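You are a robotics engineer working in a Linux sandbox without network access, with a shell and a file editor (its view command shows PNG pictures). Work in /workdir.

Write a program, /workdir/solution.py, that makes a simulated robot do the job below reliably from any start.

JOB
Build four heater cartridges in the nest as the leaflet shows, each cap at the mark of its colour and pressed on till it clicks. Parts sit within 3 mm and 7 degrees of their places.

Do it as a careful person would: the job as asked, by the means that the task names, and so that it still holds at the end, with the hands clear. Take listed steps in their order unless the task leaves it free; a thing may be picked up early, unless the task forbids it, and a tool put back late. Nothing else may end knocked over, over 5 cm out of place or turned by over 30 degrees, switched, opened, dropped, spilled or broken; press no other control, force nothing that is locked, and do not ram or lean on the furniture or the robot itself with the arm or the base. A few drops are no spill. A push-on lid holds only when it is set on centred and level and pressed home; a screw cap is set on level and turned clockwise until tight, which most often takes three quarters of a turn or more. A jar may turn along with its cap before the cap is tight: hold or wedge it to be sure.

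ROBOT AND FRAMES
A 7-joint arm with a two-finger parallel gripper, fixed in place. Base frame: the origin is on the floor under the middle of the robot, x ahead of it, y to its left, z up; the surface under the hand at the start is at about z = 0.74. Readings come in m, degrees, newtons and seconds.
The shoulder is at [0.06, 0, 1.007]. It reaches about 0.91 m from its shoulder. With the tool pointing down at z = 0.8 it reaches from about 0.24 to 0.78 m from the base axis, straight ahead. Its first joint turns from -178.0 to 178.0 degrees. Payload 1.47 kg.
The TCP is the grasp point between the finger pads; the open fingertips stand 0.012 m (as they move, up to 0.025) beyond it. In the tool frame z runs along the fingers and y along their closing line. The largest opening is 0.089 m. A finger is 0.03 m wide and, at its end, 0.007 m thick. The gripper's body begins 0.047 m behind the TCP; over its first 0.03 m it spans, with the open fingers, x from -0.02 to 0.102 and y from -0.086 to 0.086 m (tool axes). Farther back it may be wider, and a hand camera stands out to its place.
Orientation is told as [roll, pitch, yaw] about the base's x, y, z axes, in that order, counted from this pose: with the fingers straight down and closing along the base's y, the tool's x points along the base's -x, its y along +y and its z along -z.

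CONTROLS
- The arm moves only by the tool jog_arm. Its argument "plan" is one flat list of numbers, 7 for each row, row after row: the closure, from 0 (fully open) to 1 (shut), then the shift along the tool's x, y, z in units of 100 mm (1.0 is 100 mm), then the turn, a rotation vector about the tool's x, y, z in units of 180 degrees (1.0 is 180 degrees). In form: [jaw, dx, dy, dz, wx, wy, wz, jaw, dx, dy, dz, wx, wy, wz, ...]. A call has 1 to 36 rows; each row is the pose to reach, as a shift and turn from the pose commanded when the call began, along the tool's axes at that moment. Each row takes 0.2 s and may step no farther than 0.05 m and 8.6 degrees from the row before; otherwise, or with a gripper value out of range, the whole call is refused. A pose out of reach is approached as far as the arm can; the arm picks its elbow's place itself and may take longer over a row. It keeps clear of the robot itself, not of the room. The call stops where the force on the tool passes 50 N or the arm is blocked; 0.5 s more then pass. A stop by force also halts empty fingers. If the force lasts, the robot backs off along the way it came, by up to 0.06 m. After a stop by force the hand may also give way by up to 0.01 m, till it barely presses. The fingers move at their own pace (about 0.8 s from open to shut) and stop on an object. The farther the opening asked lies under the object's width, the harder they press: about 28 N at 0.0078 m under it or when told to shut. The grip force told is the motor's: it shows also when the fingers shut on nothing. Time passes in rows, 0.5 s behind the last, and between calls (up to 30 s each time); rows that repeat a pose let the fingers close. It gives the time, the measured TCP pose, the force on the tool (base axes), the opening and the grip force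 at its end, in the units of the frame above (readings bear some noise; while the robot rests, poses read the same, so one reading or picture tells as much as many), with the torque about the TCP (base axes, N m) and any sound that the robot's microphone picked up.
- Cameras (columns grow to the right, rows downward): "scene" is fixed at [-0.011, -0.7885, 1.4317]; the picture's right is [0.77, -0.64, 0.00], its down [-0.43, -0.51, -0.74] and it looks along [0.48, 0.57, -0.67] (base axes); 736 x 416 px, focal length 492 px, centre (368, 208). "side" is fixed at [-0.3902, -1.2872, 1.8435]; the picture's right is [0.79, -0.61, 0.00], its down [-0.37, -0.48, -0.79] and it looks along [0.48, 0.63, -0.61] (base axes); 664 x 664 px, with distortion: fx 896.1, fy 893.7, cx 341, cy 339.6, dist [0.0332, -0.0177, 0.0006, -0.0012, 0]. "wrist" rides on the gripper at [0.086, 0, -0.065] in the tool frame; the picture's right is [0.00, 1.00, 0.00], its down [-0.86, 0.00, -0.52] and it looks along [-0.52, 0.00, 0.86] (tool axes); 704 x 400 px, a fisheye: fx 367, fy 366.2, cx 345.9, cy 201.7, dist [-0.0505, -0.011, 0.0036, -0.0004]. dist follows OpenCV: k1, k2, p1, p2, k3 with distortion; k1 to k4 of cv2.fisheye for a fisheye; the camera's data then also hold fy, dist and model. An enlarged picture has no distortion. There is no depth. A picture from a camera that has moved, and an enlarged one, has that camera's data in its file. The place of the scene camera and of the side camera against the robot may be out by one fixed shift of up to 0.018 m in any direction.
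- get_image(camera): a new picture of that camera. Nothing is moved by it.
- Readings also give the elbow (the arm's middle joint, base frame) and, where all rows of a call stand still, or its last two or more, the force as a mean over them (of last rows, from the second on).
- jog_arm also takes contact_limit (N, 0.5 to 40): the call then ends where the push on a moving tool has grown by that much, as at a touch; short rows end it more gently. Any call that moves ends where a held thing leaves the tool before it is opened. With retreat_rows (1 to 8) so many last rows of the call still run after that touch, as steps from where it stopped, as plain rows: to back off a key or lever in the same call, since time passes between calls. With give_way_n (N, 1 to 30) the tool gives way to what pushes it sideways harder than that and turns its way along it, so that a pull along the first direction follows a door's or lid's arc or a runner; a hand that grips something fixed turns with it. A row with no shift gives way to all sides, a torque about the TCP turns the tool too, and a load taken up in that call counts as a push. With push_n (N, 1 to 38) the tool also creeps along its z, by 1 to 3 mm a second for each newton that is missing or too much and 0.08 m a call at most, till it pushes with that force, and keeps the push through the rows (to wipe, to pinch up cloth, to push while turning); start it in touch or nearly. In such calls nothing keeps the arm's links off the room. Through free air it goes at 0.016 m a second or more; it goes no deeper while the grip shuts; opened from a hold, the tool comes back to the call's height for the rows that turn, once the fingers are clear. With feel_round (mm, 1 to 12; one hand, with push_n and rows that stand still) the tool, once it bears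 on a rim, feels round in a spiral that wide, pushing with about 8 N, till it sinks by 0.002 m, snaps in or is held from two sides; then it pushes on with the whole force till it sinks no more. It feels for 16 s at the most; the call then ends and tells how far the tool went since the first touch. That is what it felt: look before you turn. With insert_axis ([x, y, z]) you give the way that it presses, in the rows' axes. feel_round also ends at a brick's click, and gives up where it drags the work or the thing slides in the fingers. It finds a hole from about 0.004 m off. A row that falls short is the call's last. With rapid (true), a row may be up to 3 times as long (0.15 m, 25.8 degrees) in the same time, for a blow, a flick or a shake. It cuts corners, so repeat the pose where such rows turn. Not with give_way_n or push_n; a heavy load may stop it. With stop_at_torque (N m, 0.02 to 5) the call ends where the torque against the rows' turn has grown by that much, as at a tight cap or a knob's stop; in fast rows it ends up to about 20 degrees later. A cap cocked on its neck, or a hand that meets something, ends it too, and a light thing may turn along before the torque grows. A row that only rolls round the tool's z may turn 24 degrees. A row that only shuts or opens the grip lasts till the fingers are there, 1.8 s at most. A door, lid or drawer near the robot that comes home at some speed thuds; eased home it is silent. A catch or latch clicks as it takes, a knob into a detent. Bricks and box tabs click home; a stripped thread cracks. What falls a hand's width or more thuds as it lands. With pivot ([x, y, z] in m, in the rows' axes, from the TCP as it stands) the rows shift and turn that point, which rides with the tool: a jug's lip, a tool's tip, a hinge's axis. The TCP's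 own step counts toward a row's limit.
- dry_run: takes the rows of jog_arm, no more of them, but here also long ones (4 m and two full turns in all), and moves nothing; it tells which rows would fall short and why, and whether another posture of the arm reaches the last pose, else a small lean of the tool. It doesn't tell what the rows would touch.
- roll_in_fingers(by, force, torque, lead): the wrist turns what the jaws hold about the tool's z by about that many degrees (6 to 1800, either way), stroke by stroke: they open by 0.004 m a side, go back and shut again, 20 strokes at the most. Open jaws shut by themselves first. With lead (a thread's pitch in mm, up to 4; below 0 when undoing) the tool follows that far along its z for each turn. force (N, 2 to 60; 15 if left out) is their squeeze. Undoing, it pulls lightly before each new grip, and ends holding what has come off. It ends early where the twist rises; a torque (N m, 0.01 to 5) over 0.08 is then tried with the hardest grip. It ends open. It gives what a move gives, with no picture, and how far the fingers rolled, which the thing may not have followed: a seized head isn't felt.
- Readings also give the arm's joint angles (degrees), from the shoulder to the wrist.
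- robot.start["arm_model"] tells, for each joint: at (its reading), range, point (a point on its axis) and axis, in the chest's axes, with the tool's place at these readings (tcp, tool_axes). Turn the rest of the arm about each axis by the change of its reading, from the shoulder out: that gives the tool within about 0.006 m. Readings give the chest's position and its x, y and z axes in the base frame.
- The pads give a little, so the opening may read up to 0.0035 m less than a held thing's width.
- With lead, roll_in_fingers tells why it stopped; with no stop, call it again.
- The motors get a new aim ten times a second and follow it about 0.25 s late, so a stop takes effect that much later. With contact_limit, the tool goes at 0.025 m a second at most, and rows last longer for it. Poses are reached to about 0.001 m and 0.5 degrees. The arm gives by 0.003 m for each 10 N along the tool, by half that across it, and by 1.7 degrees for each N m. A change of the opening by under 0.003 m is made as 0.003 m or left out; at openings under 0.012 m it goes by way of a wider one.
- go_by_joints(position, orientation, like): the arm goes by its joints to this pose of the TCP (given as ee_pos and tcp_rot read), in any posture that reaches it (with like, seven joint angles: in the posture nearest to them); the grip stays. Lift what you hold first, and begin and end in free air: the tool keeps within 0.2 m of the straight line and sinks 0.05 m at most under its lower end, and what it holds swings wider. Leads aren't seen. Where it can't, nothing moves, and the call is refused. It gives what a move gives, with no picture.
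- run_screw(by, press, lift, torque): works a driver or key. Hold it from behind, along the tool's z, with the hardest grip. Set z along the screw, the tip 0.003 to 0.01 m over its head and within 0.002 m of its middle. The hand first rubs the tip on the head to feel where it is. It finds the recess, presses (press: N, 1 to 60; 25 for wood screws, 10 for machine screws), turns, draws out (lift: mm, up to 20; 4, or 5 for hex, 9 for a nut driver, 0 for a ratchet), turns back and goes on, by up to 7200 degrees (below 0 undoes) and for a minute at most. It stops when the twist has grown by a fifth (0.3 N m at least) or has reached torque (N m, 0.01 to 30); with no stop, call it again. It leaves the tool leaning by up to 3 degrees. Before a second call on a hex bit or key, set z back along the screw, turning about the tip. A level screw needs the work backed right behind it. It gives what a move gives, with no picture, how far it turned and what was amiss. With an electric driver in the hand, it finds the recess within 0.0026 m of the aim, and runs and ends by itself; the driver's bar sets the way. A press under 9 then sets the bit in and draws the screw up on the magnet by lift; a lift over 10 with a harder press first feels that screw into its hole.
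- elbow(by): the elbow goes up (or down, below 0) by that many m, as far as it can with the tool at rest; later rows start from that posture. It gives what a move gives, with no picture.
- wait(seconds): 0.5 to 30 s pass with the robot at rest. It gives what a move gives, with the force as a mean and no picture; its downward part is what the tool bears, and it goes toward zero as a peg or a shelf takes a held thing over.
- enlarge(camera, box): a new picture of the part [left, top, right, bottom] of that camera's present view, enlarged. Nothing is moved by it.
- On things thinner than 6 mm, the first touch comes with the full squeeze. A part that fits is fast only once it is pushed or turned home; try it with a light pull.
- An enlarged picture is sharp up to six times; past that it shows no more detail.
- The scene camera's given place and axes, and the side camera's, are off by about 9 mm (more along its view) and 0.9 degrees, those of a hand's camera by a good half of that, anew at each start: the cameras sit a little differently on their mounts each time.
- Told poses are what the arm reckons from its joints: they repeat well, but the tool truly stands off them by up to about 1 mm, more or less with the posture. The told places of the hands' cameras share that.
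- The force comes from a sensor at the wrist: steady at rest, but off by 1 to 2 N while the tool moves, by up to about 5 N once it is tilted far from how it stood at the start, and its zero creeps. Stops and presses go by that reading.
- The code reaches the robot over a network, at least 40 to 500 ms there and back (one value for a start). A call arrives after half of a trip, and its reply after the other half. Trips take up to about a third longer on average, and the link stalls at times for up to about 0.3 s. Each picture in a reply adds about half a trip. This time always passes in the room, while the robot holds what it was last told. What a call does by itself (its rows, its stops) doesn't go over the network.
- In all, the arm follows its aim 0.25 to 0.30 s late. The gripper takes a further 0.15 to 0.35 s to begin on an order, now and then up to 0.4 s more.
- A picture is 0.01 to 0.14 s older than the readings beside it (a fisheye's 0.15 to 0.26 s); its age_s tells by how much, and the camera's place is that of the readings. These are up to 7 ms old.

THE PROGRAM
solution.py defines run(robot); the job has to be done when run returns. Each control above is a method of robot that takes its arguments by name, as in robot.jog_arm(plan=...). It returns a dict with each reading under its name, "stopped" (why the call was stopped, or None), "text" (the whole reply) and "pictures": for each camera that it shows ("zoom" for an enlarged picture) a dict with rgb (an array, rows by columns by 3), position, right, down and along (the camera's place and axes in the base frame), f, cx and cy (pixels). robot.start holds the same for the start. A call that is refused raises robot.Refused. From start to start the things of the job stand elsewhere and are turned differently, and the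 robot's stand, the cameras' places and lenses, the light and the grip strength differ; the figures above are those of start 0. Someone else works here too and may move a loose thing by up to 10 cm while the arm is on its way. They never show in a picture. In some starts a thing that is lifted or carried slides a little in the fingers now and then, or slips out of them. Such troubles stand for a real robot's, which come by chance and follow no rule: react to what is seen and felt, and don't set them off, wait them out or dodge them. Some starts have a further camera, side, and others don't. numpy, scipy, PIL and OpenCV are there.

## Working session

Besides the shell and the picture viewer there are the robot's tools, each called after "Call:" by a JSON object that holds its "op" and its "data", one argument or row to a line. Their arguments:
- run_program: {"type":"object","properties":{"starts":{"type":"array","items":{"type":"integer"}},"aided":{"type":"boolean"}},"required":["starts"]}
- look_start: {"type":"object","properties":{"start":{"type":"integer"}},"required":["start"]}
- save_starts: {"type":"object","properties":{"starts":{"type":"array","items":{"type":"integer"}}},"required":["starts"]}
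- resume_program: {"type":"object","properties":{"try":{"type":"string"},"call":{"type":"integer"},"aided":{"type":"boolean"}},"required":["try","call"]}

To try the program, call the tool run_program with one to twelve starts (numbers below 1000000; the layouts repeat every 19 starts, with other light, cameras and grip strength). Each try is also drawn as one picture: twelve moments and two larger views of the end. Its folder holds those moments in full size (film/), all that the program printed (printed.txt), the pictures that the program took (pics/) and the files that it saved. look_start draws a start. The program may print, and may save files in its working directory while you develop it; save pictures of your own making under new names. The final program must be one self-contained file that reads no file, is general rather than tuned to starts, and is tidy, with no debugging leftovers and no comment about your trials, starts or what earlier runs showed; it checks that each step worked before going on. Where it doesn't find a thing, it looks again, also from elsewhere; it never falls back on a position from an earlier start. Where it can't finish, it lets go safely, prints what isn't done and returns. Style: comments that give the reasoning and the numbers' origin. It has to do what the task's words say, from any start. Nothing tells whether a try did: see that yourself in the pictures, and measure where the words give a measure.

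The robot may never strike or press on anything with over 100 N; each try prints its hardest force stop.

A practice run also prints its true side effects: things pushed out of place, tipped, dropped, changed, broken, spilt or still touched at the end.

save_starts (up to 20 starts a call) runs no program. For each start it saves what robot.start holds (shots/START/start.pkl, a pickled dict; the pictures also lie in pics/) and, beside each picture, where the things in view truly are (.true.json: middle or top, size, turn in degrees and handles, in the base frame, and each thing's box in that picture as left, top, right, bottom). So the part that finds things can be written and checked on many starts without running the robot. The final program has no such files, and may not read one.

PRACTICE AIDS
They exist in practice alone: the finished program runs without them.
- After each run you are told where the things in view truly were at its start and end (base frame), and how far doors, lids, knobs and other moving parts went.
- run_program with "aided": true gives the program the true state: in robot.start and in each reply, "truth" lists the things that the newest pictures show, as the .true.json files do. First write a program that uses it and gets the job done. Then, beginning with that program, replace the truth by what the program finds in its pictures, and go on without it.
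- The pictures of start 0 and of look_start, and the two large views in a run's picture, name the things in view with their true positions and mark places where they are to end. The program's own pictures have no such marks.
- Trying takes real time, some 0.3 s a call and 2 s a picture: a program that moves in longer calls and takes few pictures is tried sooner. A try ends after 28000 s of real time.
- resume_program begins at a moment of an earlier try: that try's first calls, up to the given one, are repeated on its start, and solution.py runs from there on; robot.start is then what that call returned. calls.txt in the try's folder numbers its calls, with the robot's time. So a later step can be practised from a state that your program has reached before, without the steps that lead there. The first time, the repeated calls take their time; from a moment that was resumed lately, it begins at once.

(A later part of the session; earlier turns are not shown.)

View /tmp/a.png

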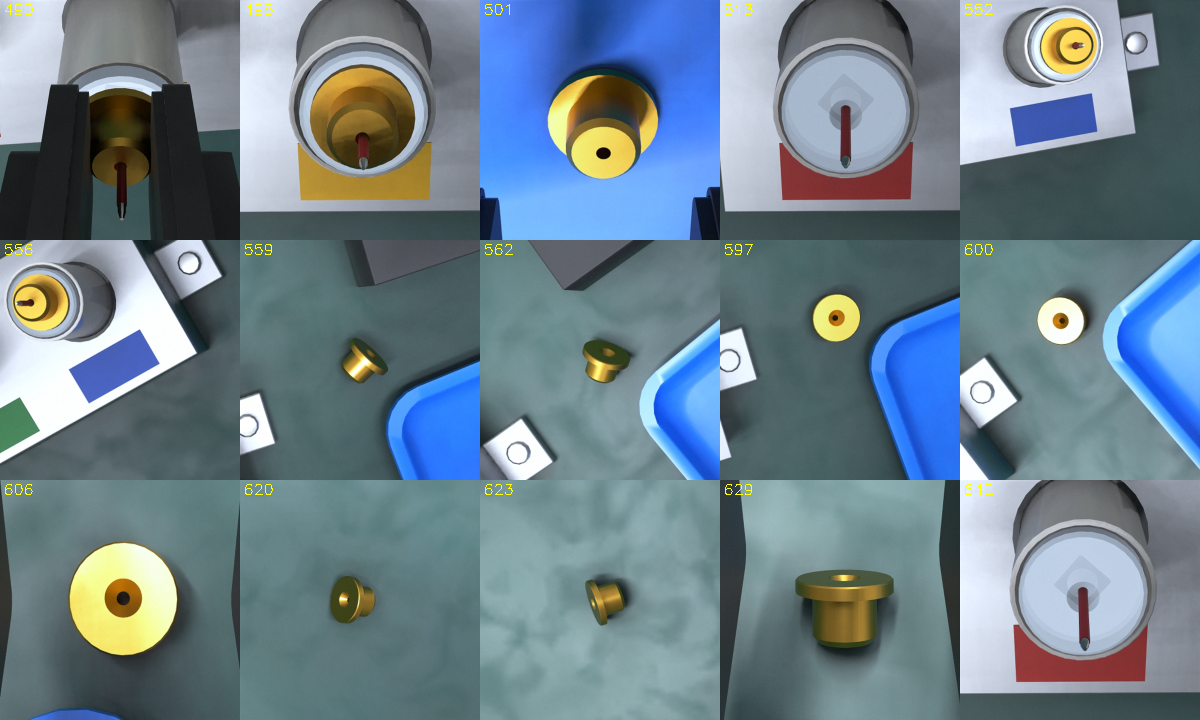

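```bash
cd /workdir && cat dev/p6_plan.py
```

```text
# ---------------------------------------------------------------------------
# Choosing how to hold a part, and from where to take and to bring it
# ---------------------------------------------------------------------------
RAKE_STROKE = 44 * MM       # frees a part by a finger's width and more


@lru_cache(maxsize=64)
def hand_points(gap):
    """Points on the fingers, and on the rest of the hand, in the tool frame.

    The fingers thicken from their 7 mm ends; knuckles, housing and camera follow the task's figures.
    Behind those the hand is round, 48 mm in radius as felt, with points close enough to notice a unit's wire.
    """
    tip = fingertip(gap)
    fingers = [(x, side * (gap / 2 + share * (7 * MM + back / 4)), tip - back)
               for x in np.linspace(-FINGER_HALF_WIDTH, FINGER_HALF_WIDTH, 7) for side in (-1, 1)
               for share, back in ((0, 0), (1, 0), (1, 0.012), (1, 0.025), (1, 0.04))]
    knuckles = 0.05 + 0.4 * gap
    slabs = (((-0.017, 0.017), gap / 2 + 0.03, tip - 0.055), ((-0.02, 0.02), knuckles, -0.045),
             ((0.02, 0.104), 0.045, -0.047), ((0.104, 0.104), 0.045, -0.085),
             ((-0.03, 0.03), 0.052, -0.085), ((-0.03, 0.03), 0.052, -0.11))
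    body = [(x, y, z) for xs, half, z in slabs for x in np.linspace(*xs, 2 + int((xs[1] - xs[0]) / 0.02))
            for y in np.linspace(-half, half, 2 + int(half / 0.008))]
    wrist = [0.048 * heading(a) - back * UP for a in range(0, 360, 15)
             for back in (*np.arange(0.08, 0.18, 0.012), 0.2, 0.24, 0.28)]
    return np.array(fingers), np.array(body + wrist)


class Room:
    """The survey's heights with the parts drawn in, to tell how crowded a pose of the hand is."""
    # (clearance, cost of having less): the fingers are set to a millimetre, the body is only known roughly.
    FINGER_MARGINS = ((2 * MM, np.inf), (4 * MM, 1.0), (6 * MM, 0.3))
    BODY_MARGINS = ((6 * MM, np.inf), (12 * MM, 1.0), (20 * MM, 0.4))

    def __init__(self, survey, parts):
        self.survey = survey
        tops = np.zeros_like(survey.heights)
        discs = [(point[2] + radius * np.linalg.norm(part.pose.axis[:2]), radius, *survey.cells(point))
                 for part in parts for point, radius in zip(*part.shape.spine(part.pose.p, part.pose.axis))]
        for top, radius, row, column in sorted(discs):
            cv2.circle(tops, (int(column), int(row)), round(radius / CELL), float(top), -1)
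        self.heights = np.maximum(survey.heights, tops)
        self.ceiling = self.heights[~survey.tall].max()
        self.grown = {margin: cv2.dilate(self.heights, disc(margin))
                      for margin, _ in self.FINGER_MARGINS + self.BODY_MARGINS}

    def crowding(self, points, margins):
        """A cost for each set of points (sets by points by 3)."""
        cells, cost = self.survey.cells(points), np.zeros(len(points))
        for margin, price in margins:
            # Heights are known better than outlines, so a little over half the margin does from above.
            cost[(points[..., 2] - 0.6 * margin < self.grown[margin][cells]).any(1)] += price
        return cost

    def hand_crowding(self, p, R, gap):
        return sum(self.crowding(p[:, None] + points @ R.transpose(0, 2, 1), margins)
                   for points, margins in zip(hand_points(gap), (self.FINGER_MARGINS, self.BODY_MARGINS)))

    def openness(self, shoulder):
        """For each place, how far the flat and empty ground round it goes; less where it is hard to reach."""
        survey = self.survey
        flat = cv2.morphologyEx(self.heights, cv2.MORPH_GRADIENT, np.ones((3, 3))) < 1 * MM
        flat &= (survey.mat | survey.trays) & (self.heights < survey.nest.bench + 2 * TRAY_FLOOR)
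        return (np.minimum(CELL * ndimage.distance_transform_edt(flat), 0.08)
                - np.maximum(0, np.abs(apart(survey.grid, shoulder) - 0.48) - 0.06) / 3)

    def free_spots(self, shoulder, count=4):
        """Places to lay a part down, the roomiest first."""
        grid, room, spots = self.survey.grid, self.openness(shoulder), []
        for _ in range(count):
            cell = np.unravel_index(np.argmax(room), room.shape)
            spots.append(at_height(grid[cell], self.heights[cell]))
            room[apart(grid, spots[-1]) < 0.07] -= 0.03
        return spots


class Passage:
    """How the hand, with what it holds, gets over the things on the bench."""

    def __init__(self, room, arm, load):
        self.room, self.arm = room, arm
        self.points = np.vstack([*hand_points(round(arm.gap, 3)), *load])

    def raised(self, ps, Rs, lift):
        """The places moved up till the whole hand is that far over all but the boxes and the leaflet."""
        return np.c_[ps[:, :2], np.maximum(ps[:, 2], self.room.ceiling + lift - (Rs[:, 2] @ self.points.T).min(1))]

    def ends(self, p, R, lift):
        return self.raised(np.array([self.arm.p, p]), np.array([self.arm.R, R]), lift)

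    def clear(self, ps, Rs):
        """Whether the way is nowhere more crowded than at its ends."""
        costs = self.room.crowding(ps[:, None] + self.points @ Rs.transpose(0, 2, 1), Room.BODY_MARGINS)
        return costs.max() <= max(costs[0], costs[-1])

    def swing(self, p, R):
        """The lowest safe way by the joints to over a pose: its start, its end and the posture there."""
        arm = self.arm
        for lift in (15 * MM, 40 * MM, 80 * MM, 120 * MM):
            start, end = self.ends(p, R, lift)
            (q,), (strain,), _ = arm.model.solve(end[None], R[None])
            ps, Rs = arm.joint_path(q)
            ps += np.linspace(start - arm.p, np.zeros(3), len(ps))
            # Where the wrist turns over, the hand strays farther from the even path.
            spare = 38 * MM if np.abs(q - arm.joints)[4:6].max() > 1 else 8 * MM
            if strain < np.inf and np.all(self.raised(ps, Rs, spare) == ps) and self.clear(ps, Rs):
                return start, end, q
        return None


@dataclass
class Hold:
    """A part's mark and axis in the tool frame, and the openings that go with that."""
    p: np.ndarray
    axis: np.ndarray
    width: float
    opening: float
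    cost: float = 0.0
    usual: bool = False     # whether the part can go into its place from it

    @property
    def tilt(self):
        return np.degrees(np.arctan2(self.axis[0], -self.axis[2]))

    def tool_poses(self, pose):
        """The tool's poses that have the part in this pose: all turns about its axis, fingers not upward."""
        frames = [np.column_stack([*across(axis), axis]) for axis in (pose.axis, self.axis)]
        R = frames[0] @ Rotation.from_euler("z", np.arange(0, 360, 10), degrees=True).as_matrix() @ frames[1].T
        R = R[R[:, 2, 2] < 0.1]
        return pose.p - R @ self.p, R

    def tool_pose_near(self, pose, R):
        """The tool's pose that has the part in this pose, turned as little as can be from R."""
        now = R @ self.axis
        R = turn(np.cross(now, pose.axis) + 1e-12, angle_between(now, pose.axis)) @ R
        return pose.p - R @ self.p, R


def rim_holds(shape, tilt, askew=0, grip=0, widest=8):
    """Holds across the axis, with the part's top tilted from the wrist toward the camera.

    Less deep, up to widest mm off the fingers' middle or less wide open costs more, but fits a tighter spot.
    """
    place, depth, width = np.array(shape.grips[grip]) * MM
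    if (tilt or askew) and width < 2 * shape.radius - MM:
        return []       # the pads' corners would close on a wider piece
    axis = -heading(-tilt, askew)[[1, 2, 0]]
    usual = not askew and not grip and widest <= 8 and (-35 < tilt < 95 if shape is UNIT else abs(tilt) < 25)
    holds = [Hold(np.array([aside * MM, 0, fingertip(width) - share * depth]) + (shape.below - place) * axis, axis,
                  width, width + play + 0.3 * abs(askew) * MM,
                  2 * (1 - share) + 0.06 * abs(aside) + 0.4 * (play < 10 * MM) + 0.05 * abs(askew), usual)
             for share in (1, 0.75, 0.5) for aside in sorted(range(-widest, widest + 1, 4), key=abs)
             for play in (12 * MM, 6 * MM)]
    # The gripper's body begins 47 mm behind the TCP.
    points, radii = shape.spine(holds[0].p, axis)
    return holds if (points[:, 2] - radii * abs(axis[0])).min() > -36 * MM else []


def face_holds(side):
    """A unit pinched by the two faces of its 8.7 mm disc, clear above the square shank's 6.4 mm
    corners. It serves beside a wall and at full stretch, but only to lay the unit elsewhere."""
    return [Hold(np.array([aside, 0, fingertip(8.7 * MM) + 7.5 * MM]), side * Y, 8.7 * MM, 19 * MM,
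                 0.8 + 0.06 * abs(aside) / MM) for aside in np.array([0, -6, 6]) * MM]


def way_out(R):
    """Upward in the plane of the pads, so that the fingers slide off a part without pushing it."""
    return unit_vector(UP - R[2, 1] * R[:, 1])


def seated_pose(shape, bore):
    return Pose(bore + shape.seat * MM * UP, UP)


def release_height(shape, hold, bore):
    """How low the mark can be brought: to its seat, or till the fingers are 1.5 mm over the shell's rim."""
    rim = bore[2] + (SHELL.seat * MM if shape in (WICK, UNIT) else 0)
    fingers = (hand_points(hold.width)[0] - hold.p) @ hold.axis
    return max(bore[2] + shape.seat * MM, rim + 1.5 * MM - fingers.min())


@dataclass
class Reach:
    """A pose of the tool with a hold, and what it costs in strain and crowding."""
    cost: float
    hold: Hold = None
    p: np.ndarray = None
    R: np.ndarray = None
    onward: np.ndarray = None       # for raking, the way that the hand goes from there


class Planner:
    """Finds the cheapest way to get a part from where it lies into its bore."""
    DETOUR = 3.0        # the cost of laying a part down and taking it anew

    def __init__(self, model, survey, parts, failures):
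        self.model, self.parts, self.failures = model, parts, failures
        self.room = Room(survey, parts)

    def strain(self, p, R):
        """Of the worse of the pose and the one above it from which it is approached."""
        above = np.maximum(self.room.ceiling + 0.06 - p[:, 2], 0.04)[:, None] * UP
        _, strain, wrist = self.model.solve(np.r_[p, p + above], np.r_[R, R])
        # The wrist is about 60 mm in radius and must pass over things as high as the nest.
        strain[wrist[:, 2] < self.room.survey.nest.bench + 0.11] = np.inf
        return strain.reshape(2, -1).max(0)

    def cheapest(self, groups):
        """The best of each group of reaches, once the arm's strain is counted in."""
        groups = [[reach for reach in group if reach.cost < np.inf] for group in groups]
        reaches = [reach for group in groups for reach in group]
        if reaches:
            strains = self.strain(np.array([r.p for r in reaches]), np.array([r.R for r in reaches]))
            for reach, strain in zip(reaches, strains):
                reach.cost += strain
        return [min(group, key=lambda reach: reach.cost, default=Reach(np.inf)) for group in groups]

    def priced(self, room, hold, p, R, costs):
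        """These poses of the tool as reaches. Crowding and a lean of the hand add to their
        costs, and so does being within 20 mm and 25 degrees of a reach that has failed."""
        costs = costs + room.hand_crowding(p, R, hold.opening) + 2.5 * (1 + R[:, 2, 2]) ** 2
        for failed in self.failures:
            costs = costs + 2 * ((apart(p, failed.p) < 20 * MM) & ((R * failed.R).sum((1, 2)) > 2.8))
        return [Reach(cost, hold, *tool) for cost, *tool in zip(costs, p, R)]

    def reaches(self, holds, pose):
        """For each turn of the tool about the part's axis, the hold of these that fits best."""
        table = [self.priced(self.room, hold, *hold.tool_poses(pose), hold.cost) for hold in holds]
        return [min(column, key=lambda reach: reach.cost) for column in zip(*table)]

    def insertions(self, shape, holds, bore):
        """For each hold, the best reach that brings the part into this bore."""
        room = Room(self.room.survey, [part for part in self.parts if apart(part.pose.p, bore) > 3 * MM])
        lowest = [Pose(at_height(bore, release_height(shape, hold, bore)), UP) for hold in holds]
        return self.cheapest(self.priced(room, replace(hold, opening=hold.width + 10 * MM), *hold.tool_poses(pose), 0)
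                             for hold, pose in zip(holds, lowest))

    def picks(self, families, pose):
        return [pick for pick in self.cheapest(self.reaches(holds, pose) for holds in families) if pick.cost < np.inf]

    def plan(self, part, bore):
        """How to take the part, if there is a way, and the reach that lays it down first if that is needed."""
        shape = part.shape
        if part.upright:
            plain, = self.cheapest([self.reaches(rim_holds(shape, 0), part.pose)])
            if plain.cost < self.DETOUR:
                return plain, None
        # No tilt is open that has the wrist lower than the part.
        rise = 90 - angle_between(part.pose.axis, UP)
        tilts = [tilt for tilt in range(-180, 180, 10) if abs(abs(tilt) - 90 + rise) < 80]
        ways = list(itertools.product(tilts, range(len(shape.grips))))
        picks = self.picks([rim_holds(shape, tilt, 0, grip) for tilt, grip in ways]
                           + ([face_holds(1), face_holds(-1)] if shape is UNIT else []), part.pose)
        # Friction holds a part that is taken with the pads' very edge or askew, well enough to lay it elsewhere.
        for askews in ((0,), (-12, 12), (-24, 24)):
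            picks = picks or self.picks([rim_holds(shape, tilt, askew, grip, widest=12)
                                         for tilt, grip in ways for askew in askews], part.pose)
        # Only a unit goes in from lying. The rest are stood up, which also shows a shell's open end.
        direct = [pick for pick in picks if pick.hold.usual and (shape is UNIT or rise > 45)]
        insertions = self.insertions(shape, [pick.hold for pick in direct], bore)
        options = [(pick.cost + insertion.cost, pick, None) for pick, insertion in zip(direct, insertions)]
        lies = None
        for pick in sorted(picks, key=lambda pick: pick.cost):
            if pick.cost + self.DETOUR + 1.5 < min((option[0] for option in options), default=np.inf):
                lies = lies or self.lies(shape)
                laying = self.laying(pick.hold, lies)
                options.append((pick.cost + laying.cost + self.DETOUR, pick, laying))
        return min((option for option in options if option[0] < np.inf), key=lambda option: option[0],
                   default=(np.inf, None, None))[1:]

    def lies(self, shape):
        """Ways to let a part go on a free spot: the spot, the part's pose and the cost of going on from there."""
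        lies, directions = [], range(0, 360, 30)
        for spot in self.room.free_spots(self.model.shoulder):
            def resting(direction, rise):
                return Pose(spot + shape.over_lowest(rise) * UP, heading(direction, rise))

            # Lying on its side a part is best taken with the fingers leaning 15 degrees toward its foot.
            lying = [resting(direction, shape.toppled) for direction in directions]
            holds = rim_holds(shape, 75 - shape.toppled, grip=len(shape.grips) - 1)[::4]
            onward = self.cheapest(self.reaches(holds, pose) for pose in lying)
            last_resort = 0 if shape is UNIT else 4 * self.DETOUR
            lies += [(spot, pose, reach.cost + last_resort) for pose, reach in zip(lying, onward)]
            if shape is not UNIT:
                onward, = self.cheapest([self.reaches(rim_holds(shape, 0)[::4], resting(0, 90))])
                lies.append((spot, resting(0, 90), onward.cost))
                # Let go aslant, it settles on its foot as long as its middle is over that.
                toppling = np.degrees(np.arctan2(shape.radius, shape.to_middle))
                lies += [(spot, resting(direction, 90 - share * toppling), onward.cost + 6 * share ** 2)
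                         for direction in directions for share in (0.5, 0.75)]
        return lies

    def laying(self, hold, lies):
        """The reach that lets a held part go in the best of these ways, from 2 mm up."""
        reaches = []
        for spot, pose, cost in lies:
            p, R = hold.tool_poses(pose)
            # Where the fingers' corners reach lower than the part, it has to drop a little.
            corners = p[:, 2] + (R[:, 2] @ hand_points(hold.opening)[0].T).min(1)
            drop = np.maximum(spot[2] + 2 * MM - corners, 0)
            reaches += self.priced(self.room, hold, p + (2 * MM + drop)[:, None] * UP, R,
                                   cost + np.where(drop < 18 * MM, 0.3 * drop / MM, np.inf))
        return self.cheapest([sorted(reaches, key=lambda reach: reach.cost)[:150]])[0]

    def raking(self, part):
        """The reach that has the low edge of the shut, leaning fingers over the back of a
        part, from where they can draw it into the open."""
        shape, axis, room = part.shape, part.pose.axis, self.room
        points, radii = shape.spine(part.pose.p, axis)
        points, radii = points[radii > 0.6 * shape.radius], radii[radii > 0.6 * shape.radius]
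        middle, half_heights = points.mean(0), radii * np.linalg.norm(axis[:2])
        bottom, top = (points[:, 2] - half_heights).min(), (points[:, 2] + half_heights).max()
        openness, reaches = room.openness(self.model.shoulder), []
        edge = Hold(np.array([-FINGER_HALF_WIDTH, 0, fingertip(0)]), UP, 0, 0)
        R = np.array([hand_facing(facing, lean) for facing in range(0, 360, 30) for lean in (25, 45, 65)])
        for way in map(heading, range(0, 360, 20)):
            path = room.survey.cells(points + np.linspace(0, RAKE_STROKE, 8)[:, None, None] * way)
            # A mean rise of 2 mm along the way costs as much as 20 mm less room at its end.
            rise = np.maximum(room.grown[6 * MM] + room.survey.floor - bottom, 0)[path].mean()
            cost = rise / (2 * MM) - openness[path][-1].mean() / (20 * MM) + np.abs(R[:, :, 1] @ way)
            back = ((middle - points) @ way + radii * np.linalg.norm(np.cross(way, axis))).max()
            # Behind the part is best. Under a higher wall the edge has to make do with its top.
            for behind, price in ((back + 3 * MM, 0), (back / 2, 2), (0, 3)):
                p = at_height(middle - behind * way, top + 8 * MM) - R @ edge.p
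                costs = cost + price + room.hand_crowding(p + RAKE_STROKE * way, R, 0)
                reaches += [replace(reach, onward=way) for reach in self.priced(room, edge, p, R, costs)]
        reaches.sort(key=lambda reach: reach.cost)
        return self.cheapest([reaches[:600]])[0], top + 8 * MM - bottom
```

View /tmp/ends42.png

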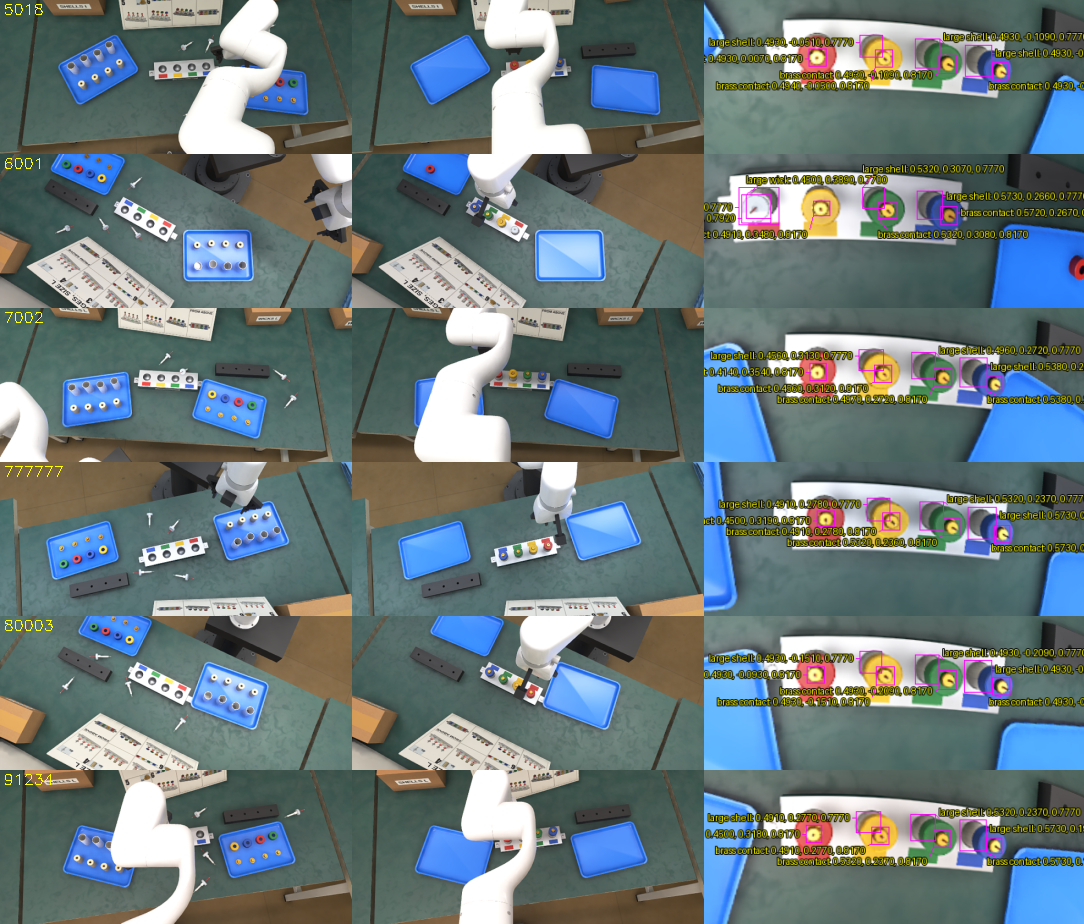

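```bash
cd /workdir && for d in runs/0{1[5-9],2[0-9],3[0-9],4[0-9]}_*; do n=$(grep -c "not in the fingers" $d/printed.txt); if [ "$n" != 0 ]; then echo "$(basename $d): $(grep 'not in the fingers' $d/printed.txt | sed 's/:.*//' | tr '\n' ',')"; fi; done; cat dev/p1_parts.py | sed -n 60,152p
```

```text
015_start11: red cap,
015_start15: blue wick,
015_start8: blue unit,
019_start14: 6 red unit,
020_start47: 5 blue wick,
020_start51: 2 red unit,
020_start52: 3 yellow contact,
020_start54: 2 red cap,
025_start67: 2 yellow contact,
029_start5: 10 red cap,
029_start7: 4 red cap,
030_start14: 18 yellow contact,
030_start4: 8 blue cap,
039_start4001: green unit,green contact,
039_start4014: blue wick,
040_start4004: 3 red cap,
040_start4006: 2 blue contact,
040_start4009: 2 yellow unit,
041_start5000: green unit,
042_start6001: red contact,red contact,
042_start777777: yellow contact,red contact,
        return self.mark * MM

    @property
    def to_middle(self):
        """From the mark down to the middle."""
        return self.below - max(barrel[1] for barrel in self.barrels) * MM / 2

    @property
    def radius(self):
        return max(barrel[2] for barrel in self.barrels) * MM

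    @cached_property
    def profile(self):
        """Places at most 2 mm apart along the axis, counted from the mark, and the part's radius at each."""
        places, radii = np.array([(place, radius) for low, high, radius in self.barrels
                                  for place in np.linspace(low, high, int((high - low) / 2) + 2)] + [*self.rings]).T
        return (places - self.mark) * MM, radii * MM

    def over_lowest(self, rise):
        """How high the mark is over the lowest point, with the axis at this elevation."""
        places, radii = self.profile
        return np.max(radii * np.cos(np.radians(rise)) - places * np.sin(np.radians(rise)))

    def spine(self, p, axis):
        """Points along the axis of a part in this pose, and its radius at each."""
        return p + np.outer(self.profile[0], axis), self.profile[1]


# 8 mm under the width is the full grip; the wick is soft and so gets about 5 N.
# A shell may be pushed over its bore's chamfer, while unit and contact would swivel in the fingers.
SHELL = Shape("shell", rings=((62, 14.5), (62, 13.5), (0.4, 14.6)), barrels=((0, 62, 14.5),),
              mark=62, seat=38, grips=((53, 9, 29), (31, 9, 29), (9, 9, 29)), squeeze=8, push=13,
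              hollow=13.2, white=True)
WICK = Shape("wick", rings=((44, 11.2), (43, 12.2), (44, 5.0), (42.8, 3.8), (1, 12.3), (0, 5.0), (1.2, 3.8)),
             barrels=((0, 43, 12.2),), mark=44, seat=22, grips=((37, 8, 24.4), (24, 8, 24.4)), squeeze=7, push=5,
             white=True)
UNIT = Shape("unit", rings=((61.7, 11.7), (60.9, 12.5), (53.9, 12.5), (61.7, 3.2)),
             barrels=((3, 11, 1.6), (11, 42, 3.25), (53.8, 60.9, 12.5), (61.7, 82.3, 0.9), (82.3, 85, 0.55)),
             mark=57.3, seat=36.6, grips=((57.3, 9, 25),), squeeze=8, push=4, rise=12.3, toppled=12.3,
             white=True)
CONTACT = Shape("contact",
                rings=((12, 5.55), (10.8, 6.5), (12, 1.15), (2.4, 10), (0.4, 10), (0, 9.7), (0, 3.25)),
                barrels=((0, 2.4, 10), (2.4, 10.8, 6.45)), mark=12, seat=53,
                grips=((8.5, 3.7, 13), (1.2, 5, 20)), squeeze=8, push=4, toppled=-22)
CAP = Shape("cap", rings=((17, 15.3), (15.6, 16.7), (17, 7.1), (0.2, 16.8), (0, 15.2)), barrels=((0, 15.6, 16.7),),
            mark=17, seat=47, grips=((10.5, 6.5, 33.4), (5, 6.5, 33.4)), squeeze=8, push=7, hollow=7.1)
STEPS = (SHELL, WICK, UNIT, CONTACT, CAP)
# A bore's chamfered mouth, and the nest's body round it.
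BORE = Shape("bore", rings=((0, 16.2),), barrels=((-1, 0, 16.2),))
BLOCK = Shape("block", rings=(), barrels=((-26, 0, 29),), hollow=15.8)
WIRE_END = 28 * MM              # from a unit's mark to the tip of its wire
WIRE_TOP = UNIT.seat * MM + WIRE_END
CAP_PROUD = 5 * MM              # the most that a cap stands over its seat before it is pressed


class Trouble(Exception):
    """A step did not work out; the message says what was seen or felt."""


class GiveUp(Exception):
    """The job can't be finished; the message says why."""


def unit_vector(v):
    return v / np.maximum(np.linalg.norm(v, axis=-1, keepdims=True), 1e-12)


def turn(axis, degrees):
    return Rotation.from_rotvec(unit_vector(np.asarray(axis, float)) * np.radians(degrees)).as_matrix()


def heading(degrees, rise=0.0):
    """The direction with this azimuth and elevation."""
    a, e = np.radians(degrees), np.radians(rise)
    return np.array([np.cos(a) * np.cos(e), np.sin(a) * np.cos(e), np.sin(e)])


def azimuth(v):
    return np.degrees(np.arctan2(v[1], v[0]))


def angle_between(a, b):
    return np.degrees(np.arccos(np.clip(unit_vector(a) @ unit_vector(b), -1, 1)))


def at_height(p, z):
    return np.array([p[0], p[1], z])


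def apart(a, b):
    """Distance as seen from above."""
    return np.linalg.norm((np.asarray(a) - b)[..., :2], axis=-1)
```

```bash
cd /workdir && cmp solution.py dev/final_041.py && cat > solution.py <<'E'
def run(robot):
    print(robot.start["text"][:900])
    robot.get_image(camera="scene")
    robot.get_image(camera="wrist")
E
cat dev/p2_arm.py
```

```text
# ---------------------------------------------------------------------------
# The arm and its gripper
# ---------------------------------------------------------------------------
FULL_OPENING = 89 * MM
FINGER_HALF_WIDTH = 15 * MM
FINGERS_DOWN = np.diag([-1.0, 1, -1])      # the tool's axes at roll, pitch and yaw 0


def fingertip(gap):
    """How far the fingertips stand beyond the TCP: they swing on 55 mm links
    (fitted to touches of the bench at five openings)."""
    return 25.1 * MM - 55 * MM + np.sqrt((55 * MM) ** 2 - (gap / 2 - 9.5 * MM) ** 2)


def finger_boxes(gap):
    """Corners, in the tool frame, of each finger's 7 mm blade and the thicker part behind it."""
    tip, boxes = fingertip(gap), []
    for thickness, front, back in ((7 * MM, 0, 22 * MM), (16 * MM, 22 * MM, 75 * MM)):
        for inner in (gap / 2, -gap / 2 - thickness):
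            boxes.append((np.array([-FINGER_HALF_WIDTH, inner, tip - back]),
                          np.array([FINGER_HALF_WIDTH, inner + thickness, tip - front])))
    return boxes


def roll_pitch_yaw(R):
    """The tool's axes as the robot tells them. With the yaw taken out first, level fingers are no special case."""
    R = R @ FINGERS_DOWN
    yaw = azimuth(R[:, 0])
    R = turn(UP, -yaw) @ R
    return np.degrees([np.arctan2(-R[1, 2], R[1, 1]), np.arctan2(-R[2, 0], R[0, 0])]).tolist() + [float(yaw)]


def hand_facing(camera_azimuth, lean=0.0):
    """The tool's axes with the fingers down, or leaning toward the camera's side."""
    return turn(UP, camera_azimuth) @ turn(Y, -lean) @ np.diag([1.0, -1, -1])


class Kinematics:
    """The arm's model, worked for many poses at once."""

    def __init__(self, start):
        model = start["arm_model"]
        chest, origin = np.array(start["chest axes"]).T, np.array(start["chest position"])
        self.at, self.limits = np.radians(model["at"]), np.radians(model["range"])
        self.points = np.array(model["point"]) @ chest.T + origin
        self.axes = unit_vector(np.array(model["axis"]) @ chest.T)
        self.tcp = chest @ model["tcp"] + origin
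        self.tool = Rotation.from_matrix(chest @ np.array(model["tool_axes"]).T).as_matrix()
        self.shoulder = self.points[1]
        bends = np.outer(np.linspace(0, 1, 50), np.eye(7)[3])
        self.span = np.linalg.norm(self.forward(bends)[2][:, 5] - self.shoulder, axis=1).max()

    def forward(self, q):
        """The tool's places and axes, and each joint's point and axis."""
        R, shift = np.tile(np.eye(3), (len(q), 1, 1)), np.zeros((len(q), 3))
        points, axes = [], []
        for i, (point, axis) in enumerate(zip(self.points, self.axes)):
            points.append(R @ point + shift)
            axes.append(R @ axis)
            R = R @ Rotation.from_rotvec(np.outer(q[:, i] - self.at[i], axis)).as_matrix()
            shift = points[-1] - R @ point
        return R @ self.tcp + shift, R @ self.tool, np.stack(points, 1), np.stack(axes, 1)

    def solve(self, p, R):
        """For each pose the easiest joint angles with the elbow up, their strain
        (inf: out of reach) and the wrist's place."""
        postures = [self.descend(p, R, wrist_bend) for wrist_bend in (1.0, -0.8)]
        q, strain, wrist = (np.array(values) for values in zip(*postures))
        easier = np.argmin(strain, axis=0), np.arange(len(p))
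        return q[easier], strain[easier], wrist[easier]

    def descend(self, p, R, wrist_bend):
        """Damped least squares from the posture that faces each pose."""
        outward = np.arctan2(*(p - self.shoulder)[:, 1::-1].T)
        facing = np.arctan2(-R[:, 0, 1], R[:, 1, 1]) + np.pi
        q = np.tile([0, 0.3, 0, 1.8, 0, wrist_bend, 0], (len(p), 1))
        q[:, 0], q[:, 6] = outward, ((outward - facing + np.pi) % (2 * np.pi) - np.pi) * (wrist_bend > 0)
        low, high = self.limits.T + np.radians([[6], [-6]])
        for step in range(36):
            now_p, now_R, points, axes = self.forward(q)
            # 0.3 m of miss counts like one radian.
            miss = np.c_[p - now_p, 0.3 * Rotation.from_matrix(R @ now_R.transpose(0, 2, 1)).as_rotvec()]
            J = np.concatenate([np.cross(axes, now_p[:, None] - points), 0.3 * axes], 2)
            elbow_up = np.diag(np.eye(7)[2]) * (2e-3 if step < 28 else 0)
            change = np.linalg.solve(J @ J.transpose(0, 2, 1) + elbow_up + 3e-4 * np.eye(7),
                                     J @ miss[..., None] - (q @ elbow_up)[..., None])[..., 0]
            change *= 0.4 / np.maximum(np.abs(change).max(1, keepdims=True), 0.4)
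            q = np.clip(q + change, low, high)
        wrist = points[:, 5]
        slack = self.span - np.linalg.norm(wrist - self.shoulder, axis=1)
        from_column = apart(wrist, self.shoulder)
        # A pole stands at the rear left of the robot's plate; the arm meets it when the wrist gets behind x = -0.02.
        from_pole = np.where(wrist[:, 1] > 0.3, wrist[:, 0] + 0.02, 1)
        strain = (0.12 * (q[:, [2, 4, 6]] ** 2).sum(1) + 0.5 * (q[:, 5] < 0)
                  + 3 * np.maximum(0, 0.4 - np.minimum(q - low, high - q)).sum(1)
                  + 30 * np.maximum(0, 0.05 - slack) + 20 * np.maximum(0, 0.25 - from_column)
                  + 10 * np.maximum(0, 0.12 - from_pole))
        # The model is good to 6 mm; wrist and column are each about 65 mm in radius.
        reached = (np.linalg.norm(miss, axis=1) < 2 * MM) & (slack > 4 * MM) & (from_column > 0.18) & (from_pole > 0)
        return q, np.where(reached, strain, np.inf), wrist


class Arm:
    """Moves by absolute poses, counted in the frame that the wrist camera is told in."""
    ROW_SHIFT, ROW_TURN, ROWS = 45 * MM, 8.0, 32      # a little under jog_arm's limits
    IDLE_GRIP = 1.5                                   # in N; free jaws read next to nothing

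    def __init__(self, robot):
        self.robot, self.model = robot, Kinematics(robot.start)
        self.reading_offset = np.zeros(3)
        self.clicked = False
        self.read(robot.start)
        self.opening = self.gap

    def read(self, reply):
        self.p = np.array(reply["ee_pos"]) - self.reading_offset
        self.R = Rotation.from_euler("xyz", reply["tcp_rot"], degrees=True).as_matrix() @ FINGERS_DOWN
        self.joints = np.radians(reply["joint angles"])
        self.force = np.array(reply.get("mean force", reply["force"]))
        self.gap, self.grip_force = reply["finger_gap"], reply["grasp_force"]
        self.clicked |= any(word in str(reply.get("heard")) for word in ("snap", "click"))
        return reply["stopped"]

    def agree_with(self, view):
        """The TCP reading and the camera's told place differ by up to 1 mm; aiming goes by the camera."""
        self.reading_offset += self.p - view.tool_p
        self.p, self.R = view.tool_p, view.tool_R

    def rows(self, poses):
        jaw = np.clip(1 - self.opening / FULL_OPENING, 0, 1)
        return [float(x) for p, R in poses for x in
                (jaw, *((p - self.p) @ self.R / 0.1), *(Rotation.from_matrix(self.R.T @ R).as_rotvec() / np.pi))]

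    def line(self, p, R, start):
        """Poses one row apart on the straight way from start to a pose."""
        from_p, from_R = start
        twist = Rotation.from_matrix(from_R.T @ R).as_rotvec()
        count = 1 + int(max(np.linalg.norm(p - from_p) / self.ROW_SHIFT,
                            np.degrees(np.linalg.norm(twist)) / self.ROW_TURN))
        return [(from_p + t * (p - from_p), from_R @ Rotation.from_rotvec(t * twist).as_matrix())
                for t in np.arange(1, count + 1) / count]

    def follow(self, corners, **options):
        """Runs straight from pose to pose; gives the reason if the move was stopped."""
        poses = [(self.p, self.R)]
        for corner in corners:
            poses += self.line(*corner, start=poses[-1])
        for first in range(1, len(poses), self.ROWS):
            some = poses[first:first + self.ROWS]
            if len(self.line(*some[0], start=(self.p, self.R))) > 1:
                return "the arm fell short"
            # The last row is repeated, so that the arm has got there when it is read.
            stopped = self.read(self.robot.jog_arm(plan=self.rows(some + some[-1:]), **options))
            if stopped:
                return stopped
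        return None

    def move(self, p, R=None, **options):
        return self.follow([(p, self.R if R is None else R)], **options)

    def set_opening(self, opening):
        self.opening = opening
        # A soft part that gives way can set off the robot's alarm for a lost part, which ends the call early.
        # The jaws can also overshoot into it or be late; the order is repeated till they are there or press.
        for _ in range(5):
            stopped = self.read(self.robot.jog_arm(plan=self.rows([(self.p, self.R)] * 3)))
            wider = self.gap - opening
            if not stopped and wider > -1.5 * MM and (wider < 3.5 * MM or self.grip_force > self.IDLE_GRIP):
                break

    def joint_path(self, q, count=14):
        """The tool's places and axes while the joints run evenly to these angles."""
        return self.model.forward(np.linspace(self.joints, q, count))[:2]

    def swing(self, p, R, q, halvings=3):
        """Goes through free air into the posture q. Rows alone would let the elbow wander off."""
        try:
            return self.read(self.robot.go_by_joints(position=(p + self.reading_offset).tolist(),
                                                     orientation=roll_pitch_yaw(R), like=np.degrees(q).tolist()))
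        except self.robot.Refused:
            if not halvings:
                return self.move(p, R)
        # With a part in the fingers the robot refuses long turns, but takes the same way in pieces.
        midway = (self.joints + q) / 2
        (mid_p,), (mid_R,), *_ = self.model.forward(midway[None])
        return self.swing(mid_p, mid_R, midway, halvings - 1) or self.swing(p, R, q, halvings - 1)
```

Call:
{"op": "resume_program", "data": {
  "try": "042_start6001",
  "call": 581,
  "aided": true
}}

```text
start 6001: the program ran to its end; ended at 905 s after 2 calls; force stops 0; side effects: none; picture: runs/043_start6001/film.png
truly, at the start (base frame, m): large shell middle [0.205, 0.595, 0.775], turned -16.0 degrees; large wick middle [0.184, 0.521, 0.766], turned -16.0 degrees; large unit middle [0.555, 0.365, 0.75], turned -158.0 degrees; brass contact middle [0.595, 0.063, 0.75], turned -41.0 degrees; large shell middle [0.258, 0.583, 0.775], turned -16.0 degrees; large wick middle [0.235, 0.503, 0.766], turned -16.0 degrees; large unit middle [0.51, 0.165, 0.75], turned 122.0 degrees; brass contact middle [0.631, 0.023, 0.75], turned -41.0 degrees; large shell middle [0.308, 0.562, 0.775], turned -16.0 degrees; large wick middle [0.287, 0.486, 0.766], turned -16.0 degrees; large unit middle [0.824, 0.273, 0.75], turned -86.0 degrees; brass contact middle [0.675, -0.009, 0.75], turned -41.0 degrees; large shell middle [0.362, 0.553, 0.775], turned -16.0 degrees; large wick middle [0.34, 0.478, 0.766], turned -16.0 degrees; large unit middle [0.67, 0.298, 0.75], turned -159.0 degrees; brass contact middle [0.717, -0.043, 0.75], turned -41.0 degrees
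truly, at the end (base frame, m): large shell middle [0.45, 0.389, 0.777], turned -61.0 degrees; large wick middle [0.45, 0.389, 0.77], turned -59.0 degrees; large unit middle [0.532, 0.307, 0.792], turned 120.0 degrees; brass contact middle [0.573, 0.266, 0.817], turned -21.0 degrees; large shell middle [0.532, 0.307, 0.777], turned -51.0 degrees; large wick middle [0.491, 0.348, 0.77], turned -44.0 degrees; large unit middle [0.491, 0.349, 0.792], turned 53.0 degrees; brass contact middle [0.532, 0.307, 0.817], turned -10.0 degrees; large shell middle [0.573, 0.266, 0.777], turned -55.0 degrees; large wick middle [0.532, 0.307, 0.77], turned -46.0 degrees; large unit middle [0.45, 0.389, 0.792], turned -89.0 degrees; brass contact middle [0.491, 0.349, 0.817], turned 0.0 degrees; large shell middle [0.491, 0.348, 0.777], turned -37.0 degrees; large wick middle [0.573, 0.267, 0.77], turned -43.0 degrees; large unit middle [0.573, 0.266, 0.792], turned -146.0 degrees; brass contact middle [0.676, 0.248, 0.746], turned 39.0 degrees
t: 903.6
ee_pos: [0.471, 0.1534, 0.9061]
tcp_rot: [-0.3, -7.6, -150.0]
force: [-0.1, 0.1, 0.3]
moment: [-0.04, -0.03, 0.0]
finger_gap: 0.012
grasp_force: 0.0
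joint angles: [28.1, 3.8, -7.3, 121.6, -0.5, 62.2, -9.0]
elbow: [0.1262, 0.0282, 1.296]
chest position: [0.0, -0.0001, 1.0071]
chest axes: [[1.0, 0.0, 0.0], [0.0, 1.0, 0.0], [0.0, 0.0, 1.0]]
```

```bash
cd /workdir && cp dev/final_041.py solution.py && cat dev/p5_bench.py | sed -n 1,150p; ls runs/043_start6001/pics
```

```text
# ---------------------------------------------------------------------------
# The bench as seen from above: what stands how high, and where the parts lie
# ---------------------------------------------------------------------------
CELL = 2 * MM
HEIGHT_DOUBT = 12 * MM      # 2 mm of error in each of two views whose sights meet at 20 degrees


def disc(radius):
    size = 2 * round(radius / CELL) + 1
    return cv2.getStructuringElement(cv2.MORPH_ELLIPSE, (size, size))


def tidy(mask, operation, radius):
    return cv2.morphologyEx(mask.astype(np.uint8), operation, disc(radius)) > 0


def log_colours(view):
    return np.log(cv2.GaussianBlur(view.rgb, (0, 0), 1).astype(np.float32) + 8)


def surface_kinds(view, mat_colour):
    """For each pixel: bench mat, blue tray, dark grey, pale. Colours count against
    the mat's, which takes out the light's strength and cast."""
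    red, green, blue = np.moveaxis(log_colours(view) - mat_colour, -1, 0)
    tray = (blue - green > 0.25) | ((blue > 0.42) & (red - blue < 0.12))
    mat = (np.abs(red - green + 0.06) < 0.22) & (np.abs(blue - green) < 0.12) & (green < 0.4) & (green > -0.8)
    grey = ~mat & (green < 0.05) & (red - blue < 0.45)
    pale = (red > 0.55) & (red - blue > 0.12) & (red - blue < 0.8)
    return np.dstack([tidy(mat, cv2.MORPH_OPEN, 2 * CELL), tray, grey, pale]).astype(np.float32)


def shows_from_above(view, points):
    return view.shows(points) & (unit_vector(view.eye - points)[..., 2] > 0.6)


def tray_outline(blue):
    """The convex outline of a tray's blue cells, cut to the smallest rectangle that leaves
    out only what is narrower than 50 mm: a blue cap beside it is no piece of the tray."""
    cells, boxes = np.argwhere(blue)[:, ::-1], []
    for angle in range(90):
        inside, area = True, 1
        for place in (cells @ turn(UP, angle)[:2, :2]).T:
            strips = ((place - place.min()) / 2).astype(int)        # two cells wide
            wide = np.flatnonzero(np.bincount(strips) > 2 * 50 * MM / CELL)
            inside &= (strips >= wide.min(initial=strips.max())) & (strips <= wide.max(initial=0))
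            area *= np.ptp(place[inside]) if inside.any() else np.inf
        boxes.append((area, inside))
    return cv2.convexHull(cells[min(boxes, key=lambda box: box[0])[1]].astype(np.int32))


class Survey:
    """A map of the bench round the nest, made from a few wide pictures."""

    def __init__(self, views, nest, first=None):
        """first is the survey of the bench before anything was touched."""
        self.views, self.nest, self.first = views, nest, first or self
        self.grid = level_grid(nest.point(0.04, 0.03, 0), nest.along, (0.62, 0.4), CELL)
        along, back = ((self.grid - nest.middle) @ direction for direction in (nest.along, nest.back))
        near = level_grid(nest.point(0, 0, 0), nest.along, (0.15, 0.15), 5 * MM)
        mat_colour = np.median(np.vstack([view.sample(near, log_colours(view))[view.shows(near)]
                                          for view in views]), axis=0)
        self.layers = [np.dstack([surface_kinds(view, mat_colour), view.busy()]) for view in views]
        self.levels = {}
        mat, blue, grey, pale, _ = self.level(0)
        # What stands up hides the mat behind it in some views, so a few sights of it are enough.
        self.mat = mat > 0.12
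        self.trays = np.zeros(mat.shape, np.uint8)
        for outline in cv2.findContours(tidy(blue > 0.55, cv2.MORPH_OPEN, 3 * MM).astype(np.uint8),
                                        cv2.RETR_EXTERNAL, cv2.CHAIN_APPROX_SIMPLE)[0]:
            if cv2.contourArea(cv2.convexHull(outline)) * CELL ** 2 > 0.015:
                filled = cv2.fillPoly(np.zeros_like(self.trays), [outline], 1)
                cv2.fillConvexPoly(self.trays, tray_outline(filled), 1)
        self.trays = self.trays > 0
        # Anything wider than a part: the floor before the bench, a dark bar as high as
        # the nest, and behind them the cardboard boxes and the pale leaflet.
        others = tidy(~self.mat & ~self.trays, cv2.MORPH_OPEN, 12 * MM)
        if first:
            # What has turned up since is a stray part, unless it covers twice as much as a lying shell.
            new = ndimage.label(tidy(others & ~first.others, cv2.MORPH_OPEN, 4 * MM))[0]
            others &= first.others | (new > 0) & (np.bincount(new.ravel())[new] * CELL ** 2 > 0.004)
        self.others = others
        self.floor = others & (back < -0.1)
        self.tall = tidy(others & (back > 0.07) & (grey < 0.5), cv2.MORPH_OPEN, 12 * MM)
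        self.tall = ndimage.binary_fill_holes(tidy(self.tall, cv2.MORPH_CLOSE, 20 * MM))
        # The leaflet leans back: 0.26 m up within 0.08 m.
        leaflet = cv2.dilate(np.minimum(0.02 + 3.3 * CELL * np.cumsum(self.tall, 0), 0.27), np.ones((1, 21)))
        in_nest = (np.abs(along) < NEST_HALF_LENGTH) & (back > NEST_FRONT) & (back < NEST_BACK)
        bar = tidy(others & (grey > 0.5), cv2.MORPH_OPEN, 12 * MM)
        bar = cv2.dilate(bar.astype(np.uint8), np.ones((9, 9))) & ~self.mat & ~self.trays & ~self.floor
        mostly_pale = ndimage.uniform_filter(self.tall * (pale - 0.6), 41) > 0
        tabs = (np.abs(along) < NEST_HALF_LENGTH + 22 * MM) & (np.abs(back + 6 * MM) < 14 * MM)
        self.heights = np.full(mat.shape, nest.bench, np.float32)
        for place, height in ((tabs, NEST_TABS), (self.trays, TRAY_RIM),
                              (tidy(self.trays, cv2.MORPH_ERODE, 20 * MM), TRAY_FLOOR),
                              (in_nest | (bar > 0), NEST_HEIGHT), (self.tall, BOX_HEIGHT),
                              (self.tall & mostly_pale, leaflet)):
            self.heights[place] = (nest.bench + height * place)[place]

    def level(self, height):
        """The share of the views that show each kind of surface at this height, and how busy it is."""
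        step = round(height / (6 * MM))
        if step not in self.levels:
            grid = (self.grid + step * 6 * MM * UP)[::2, ::2]
            total, count = 0, 1e-3
            for view, layers in zip(self.views, self.layers):
                shown = shows_from_above(view, grid)[..., None]
                total, count = total + shown * view.sample(grid, layers), count + shown
            rows, columns = np.indices(self.grid.shape[:2], np.float32) / 2
            self.levels[step] = np.moveaxis(cv2.remap((total / count).astype(np.float32), columns, rows,
                                                      cv2.INTER_LINEAR, borderMode=cv2.BORDER_REPLICATE), -1, 0)
        return self.levels[step]

    def cells(self, points):
        """Rows and columns of the map under these points."""
        offset = (points - self.grid[0, 0]) / CELL
        return tuple(np.clip(np.rint(offset @ direction).astype(int), 0, size - 1)
                     for direction, size in zip((self.nest.back, self.nest.along), self.heights.shape))

    def room_over(self, floor, height):
        """Where a thing could be at this height over ground that is about as high as the floor."""
        lowest, highest = (extreme(self.heights, 13) - self.nest.bench
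                           for extreme in (ndimage.minimum_filter, ndimage.maximum_filter))
        return ~self.tall & ~self.floor & (lowest < floor + height) & (highest > floor - TRAY_RIM)

    def newcomers(self, known):
        """Places where something but the known parts has turned up since the first survey,
        which had about the same views."""
        found, near = [], np.ones((3, 3))
        masks = [view.silhouette(known, self, 3 * MM) for view in self.views]
        for floor in (0, NEST_HEIGHT):
            grid, total, count = self.grid + (floor + 10 * MM) * UP, 0, 1e-3
            for view, earlier, layers, mask in zip(self.views, self.first.views, self.layers, masks):
                shown = shows_from_above(view, grid) & earlier.shows(grid) & (view.sample(grid, mask) == 0)
                now, then = (each.sample(grid, log_colours(each)) for each in (view, earlier))
                then += np.median((now - then)[shown], axis=0)
                # Grain changes a colour by a few percent. Bare ground is where a part has gone.
                changed = np.maximum(now - cv2.dilate(then, near), cv2.erode(then, near) - now).max(2) > 0.15
                mat, blue, _, _, busy = np.moveaxis(view.sample(grid, layers), -1, 0)
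                total, count = total + (shown & changed & ((mat + blue < 0.5) | (busy > 0.03))), count + shown
            share = ndimage.gaussian_filter(total / count, 5 * MM / CELL) * self.room_over(floor, 10 * MM)
            peaks = (share == ndimage.maximum_filter(share, 21)) & (share > 0.25) & (count > 2)
            found += zip(share[peaks], grid[peaks])
        return [spot for _, spot in sorted(found, key=lambda pair: -pair[0])]

    def spots(self, floor, height, upright):
        """Places over such a floor where edges of many directions meet in all views, as at a small part."""
        mat, blue, grey, _, busy = self.level(floor + height)
        room = self.room_over(floor, height)
636_scene.json
636_scene.png
637_wrist.json
637_wrist.png
```

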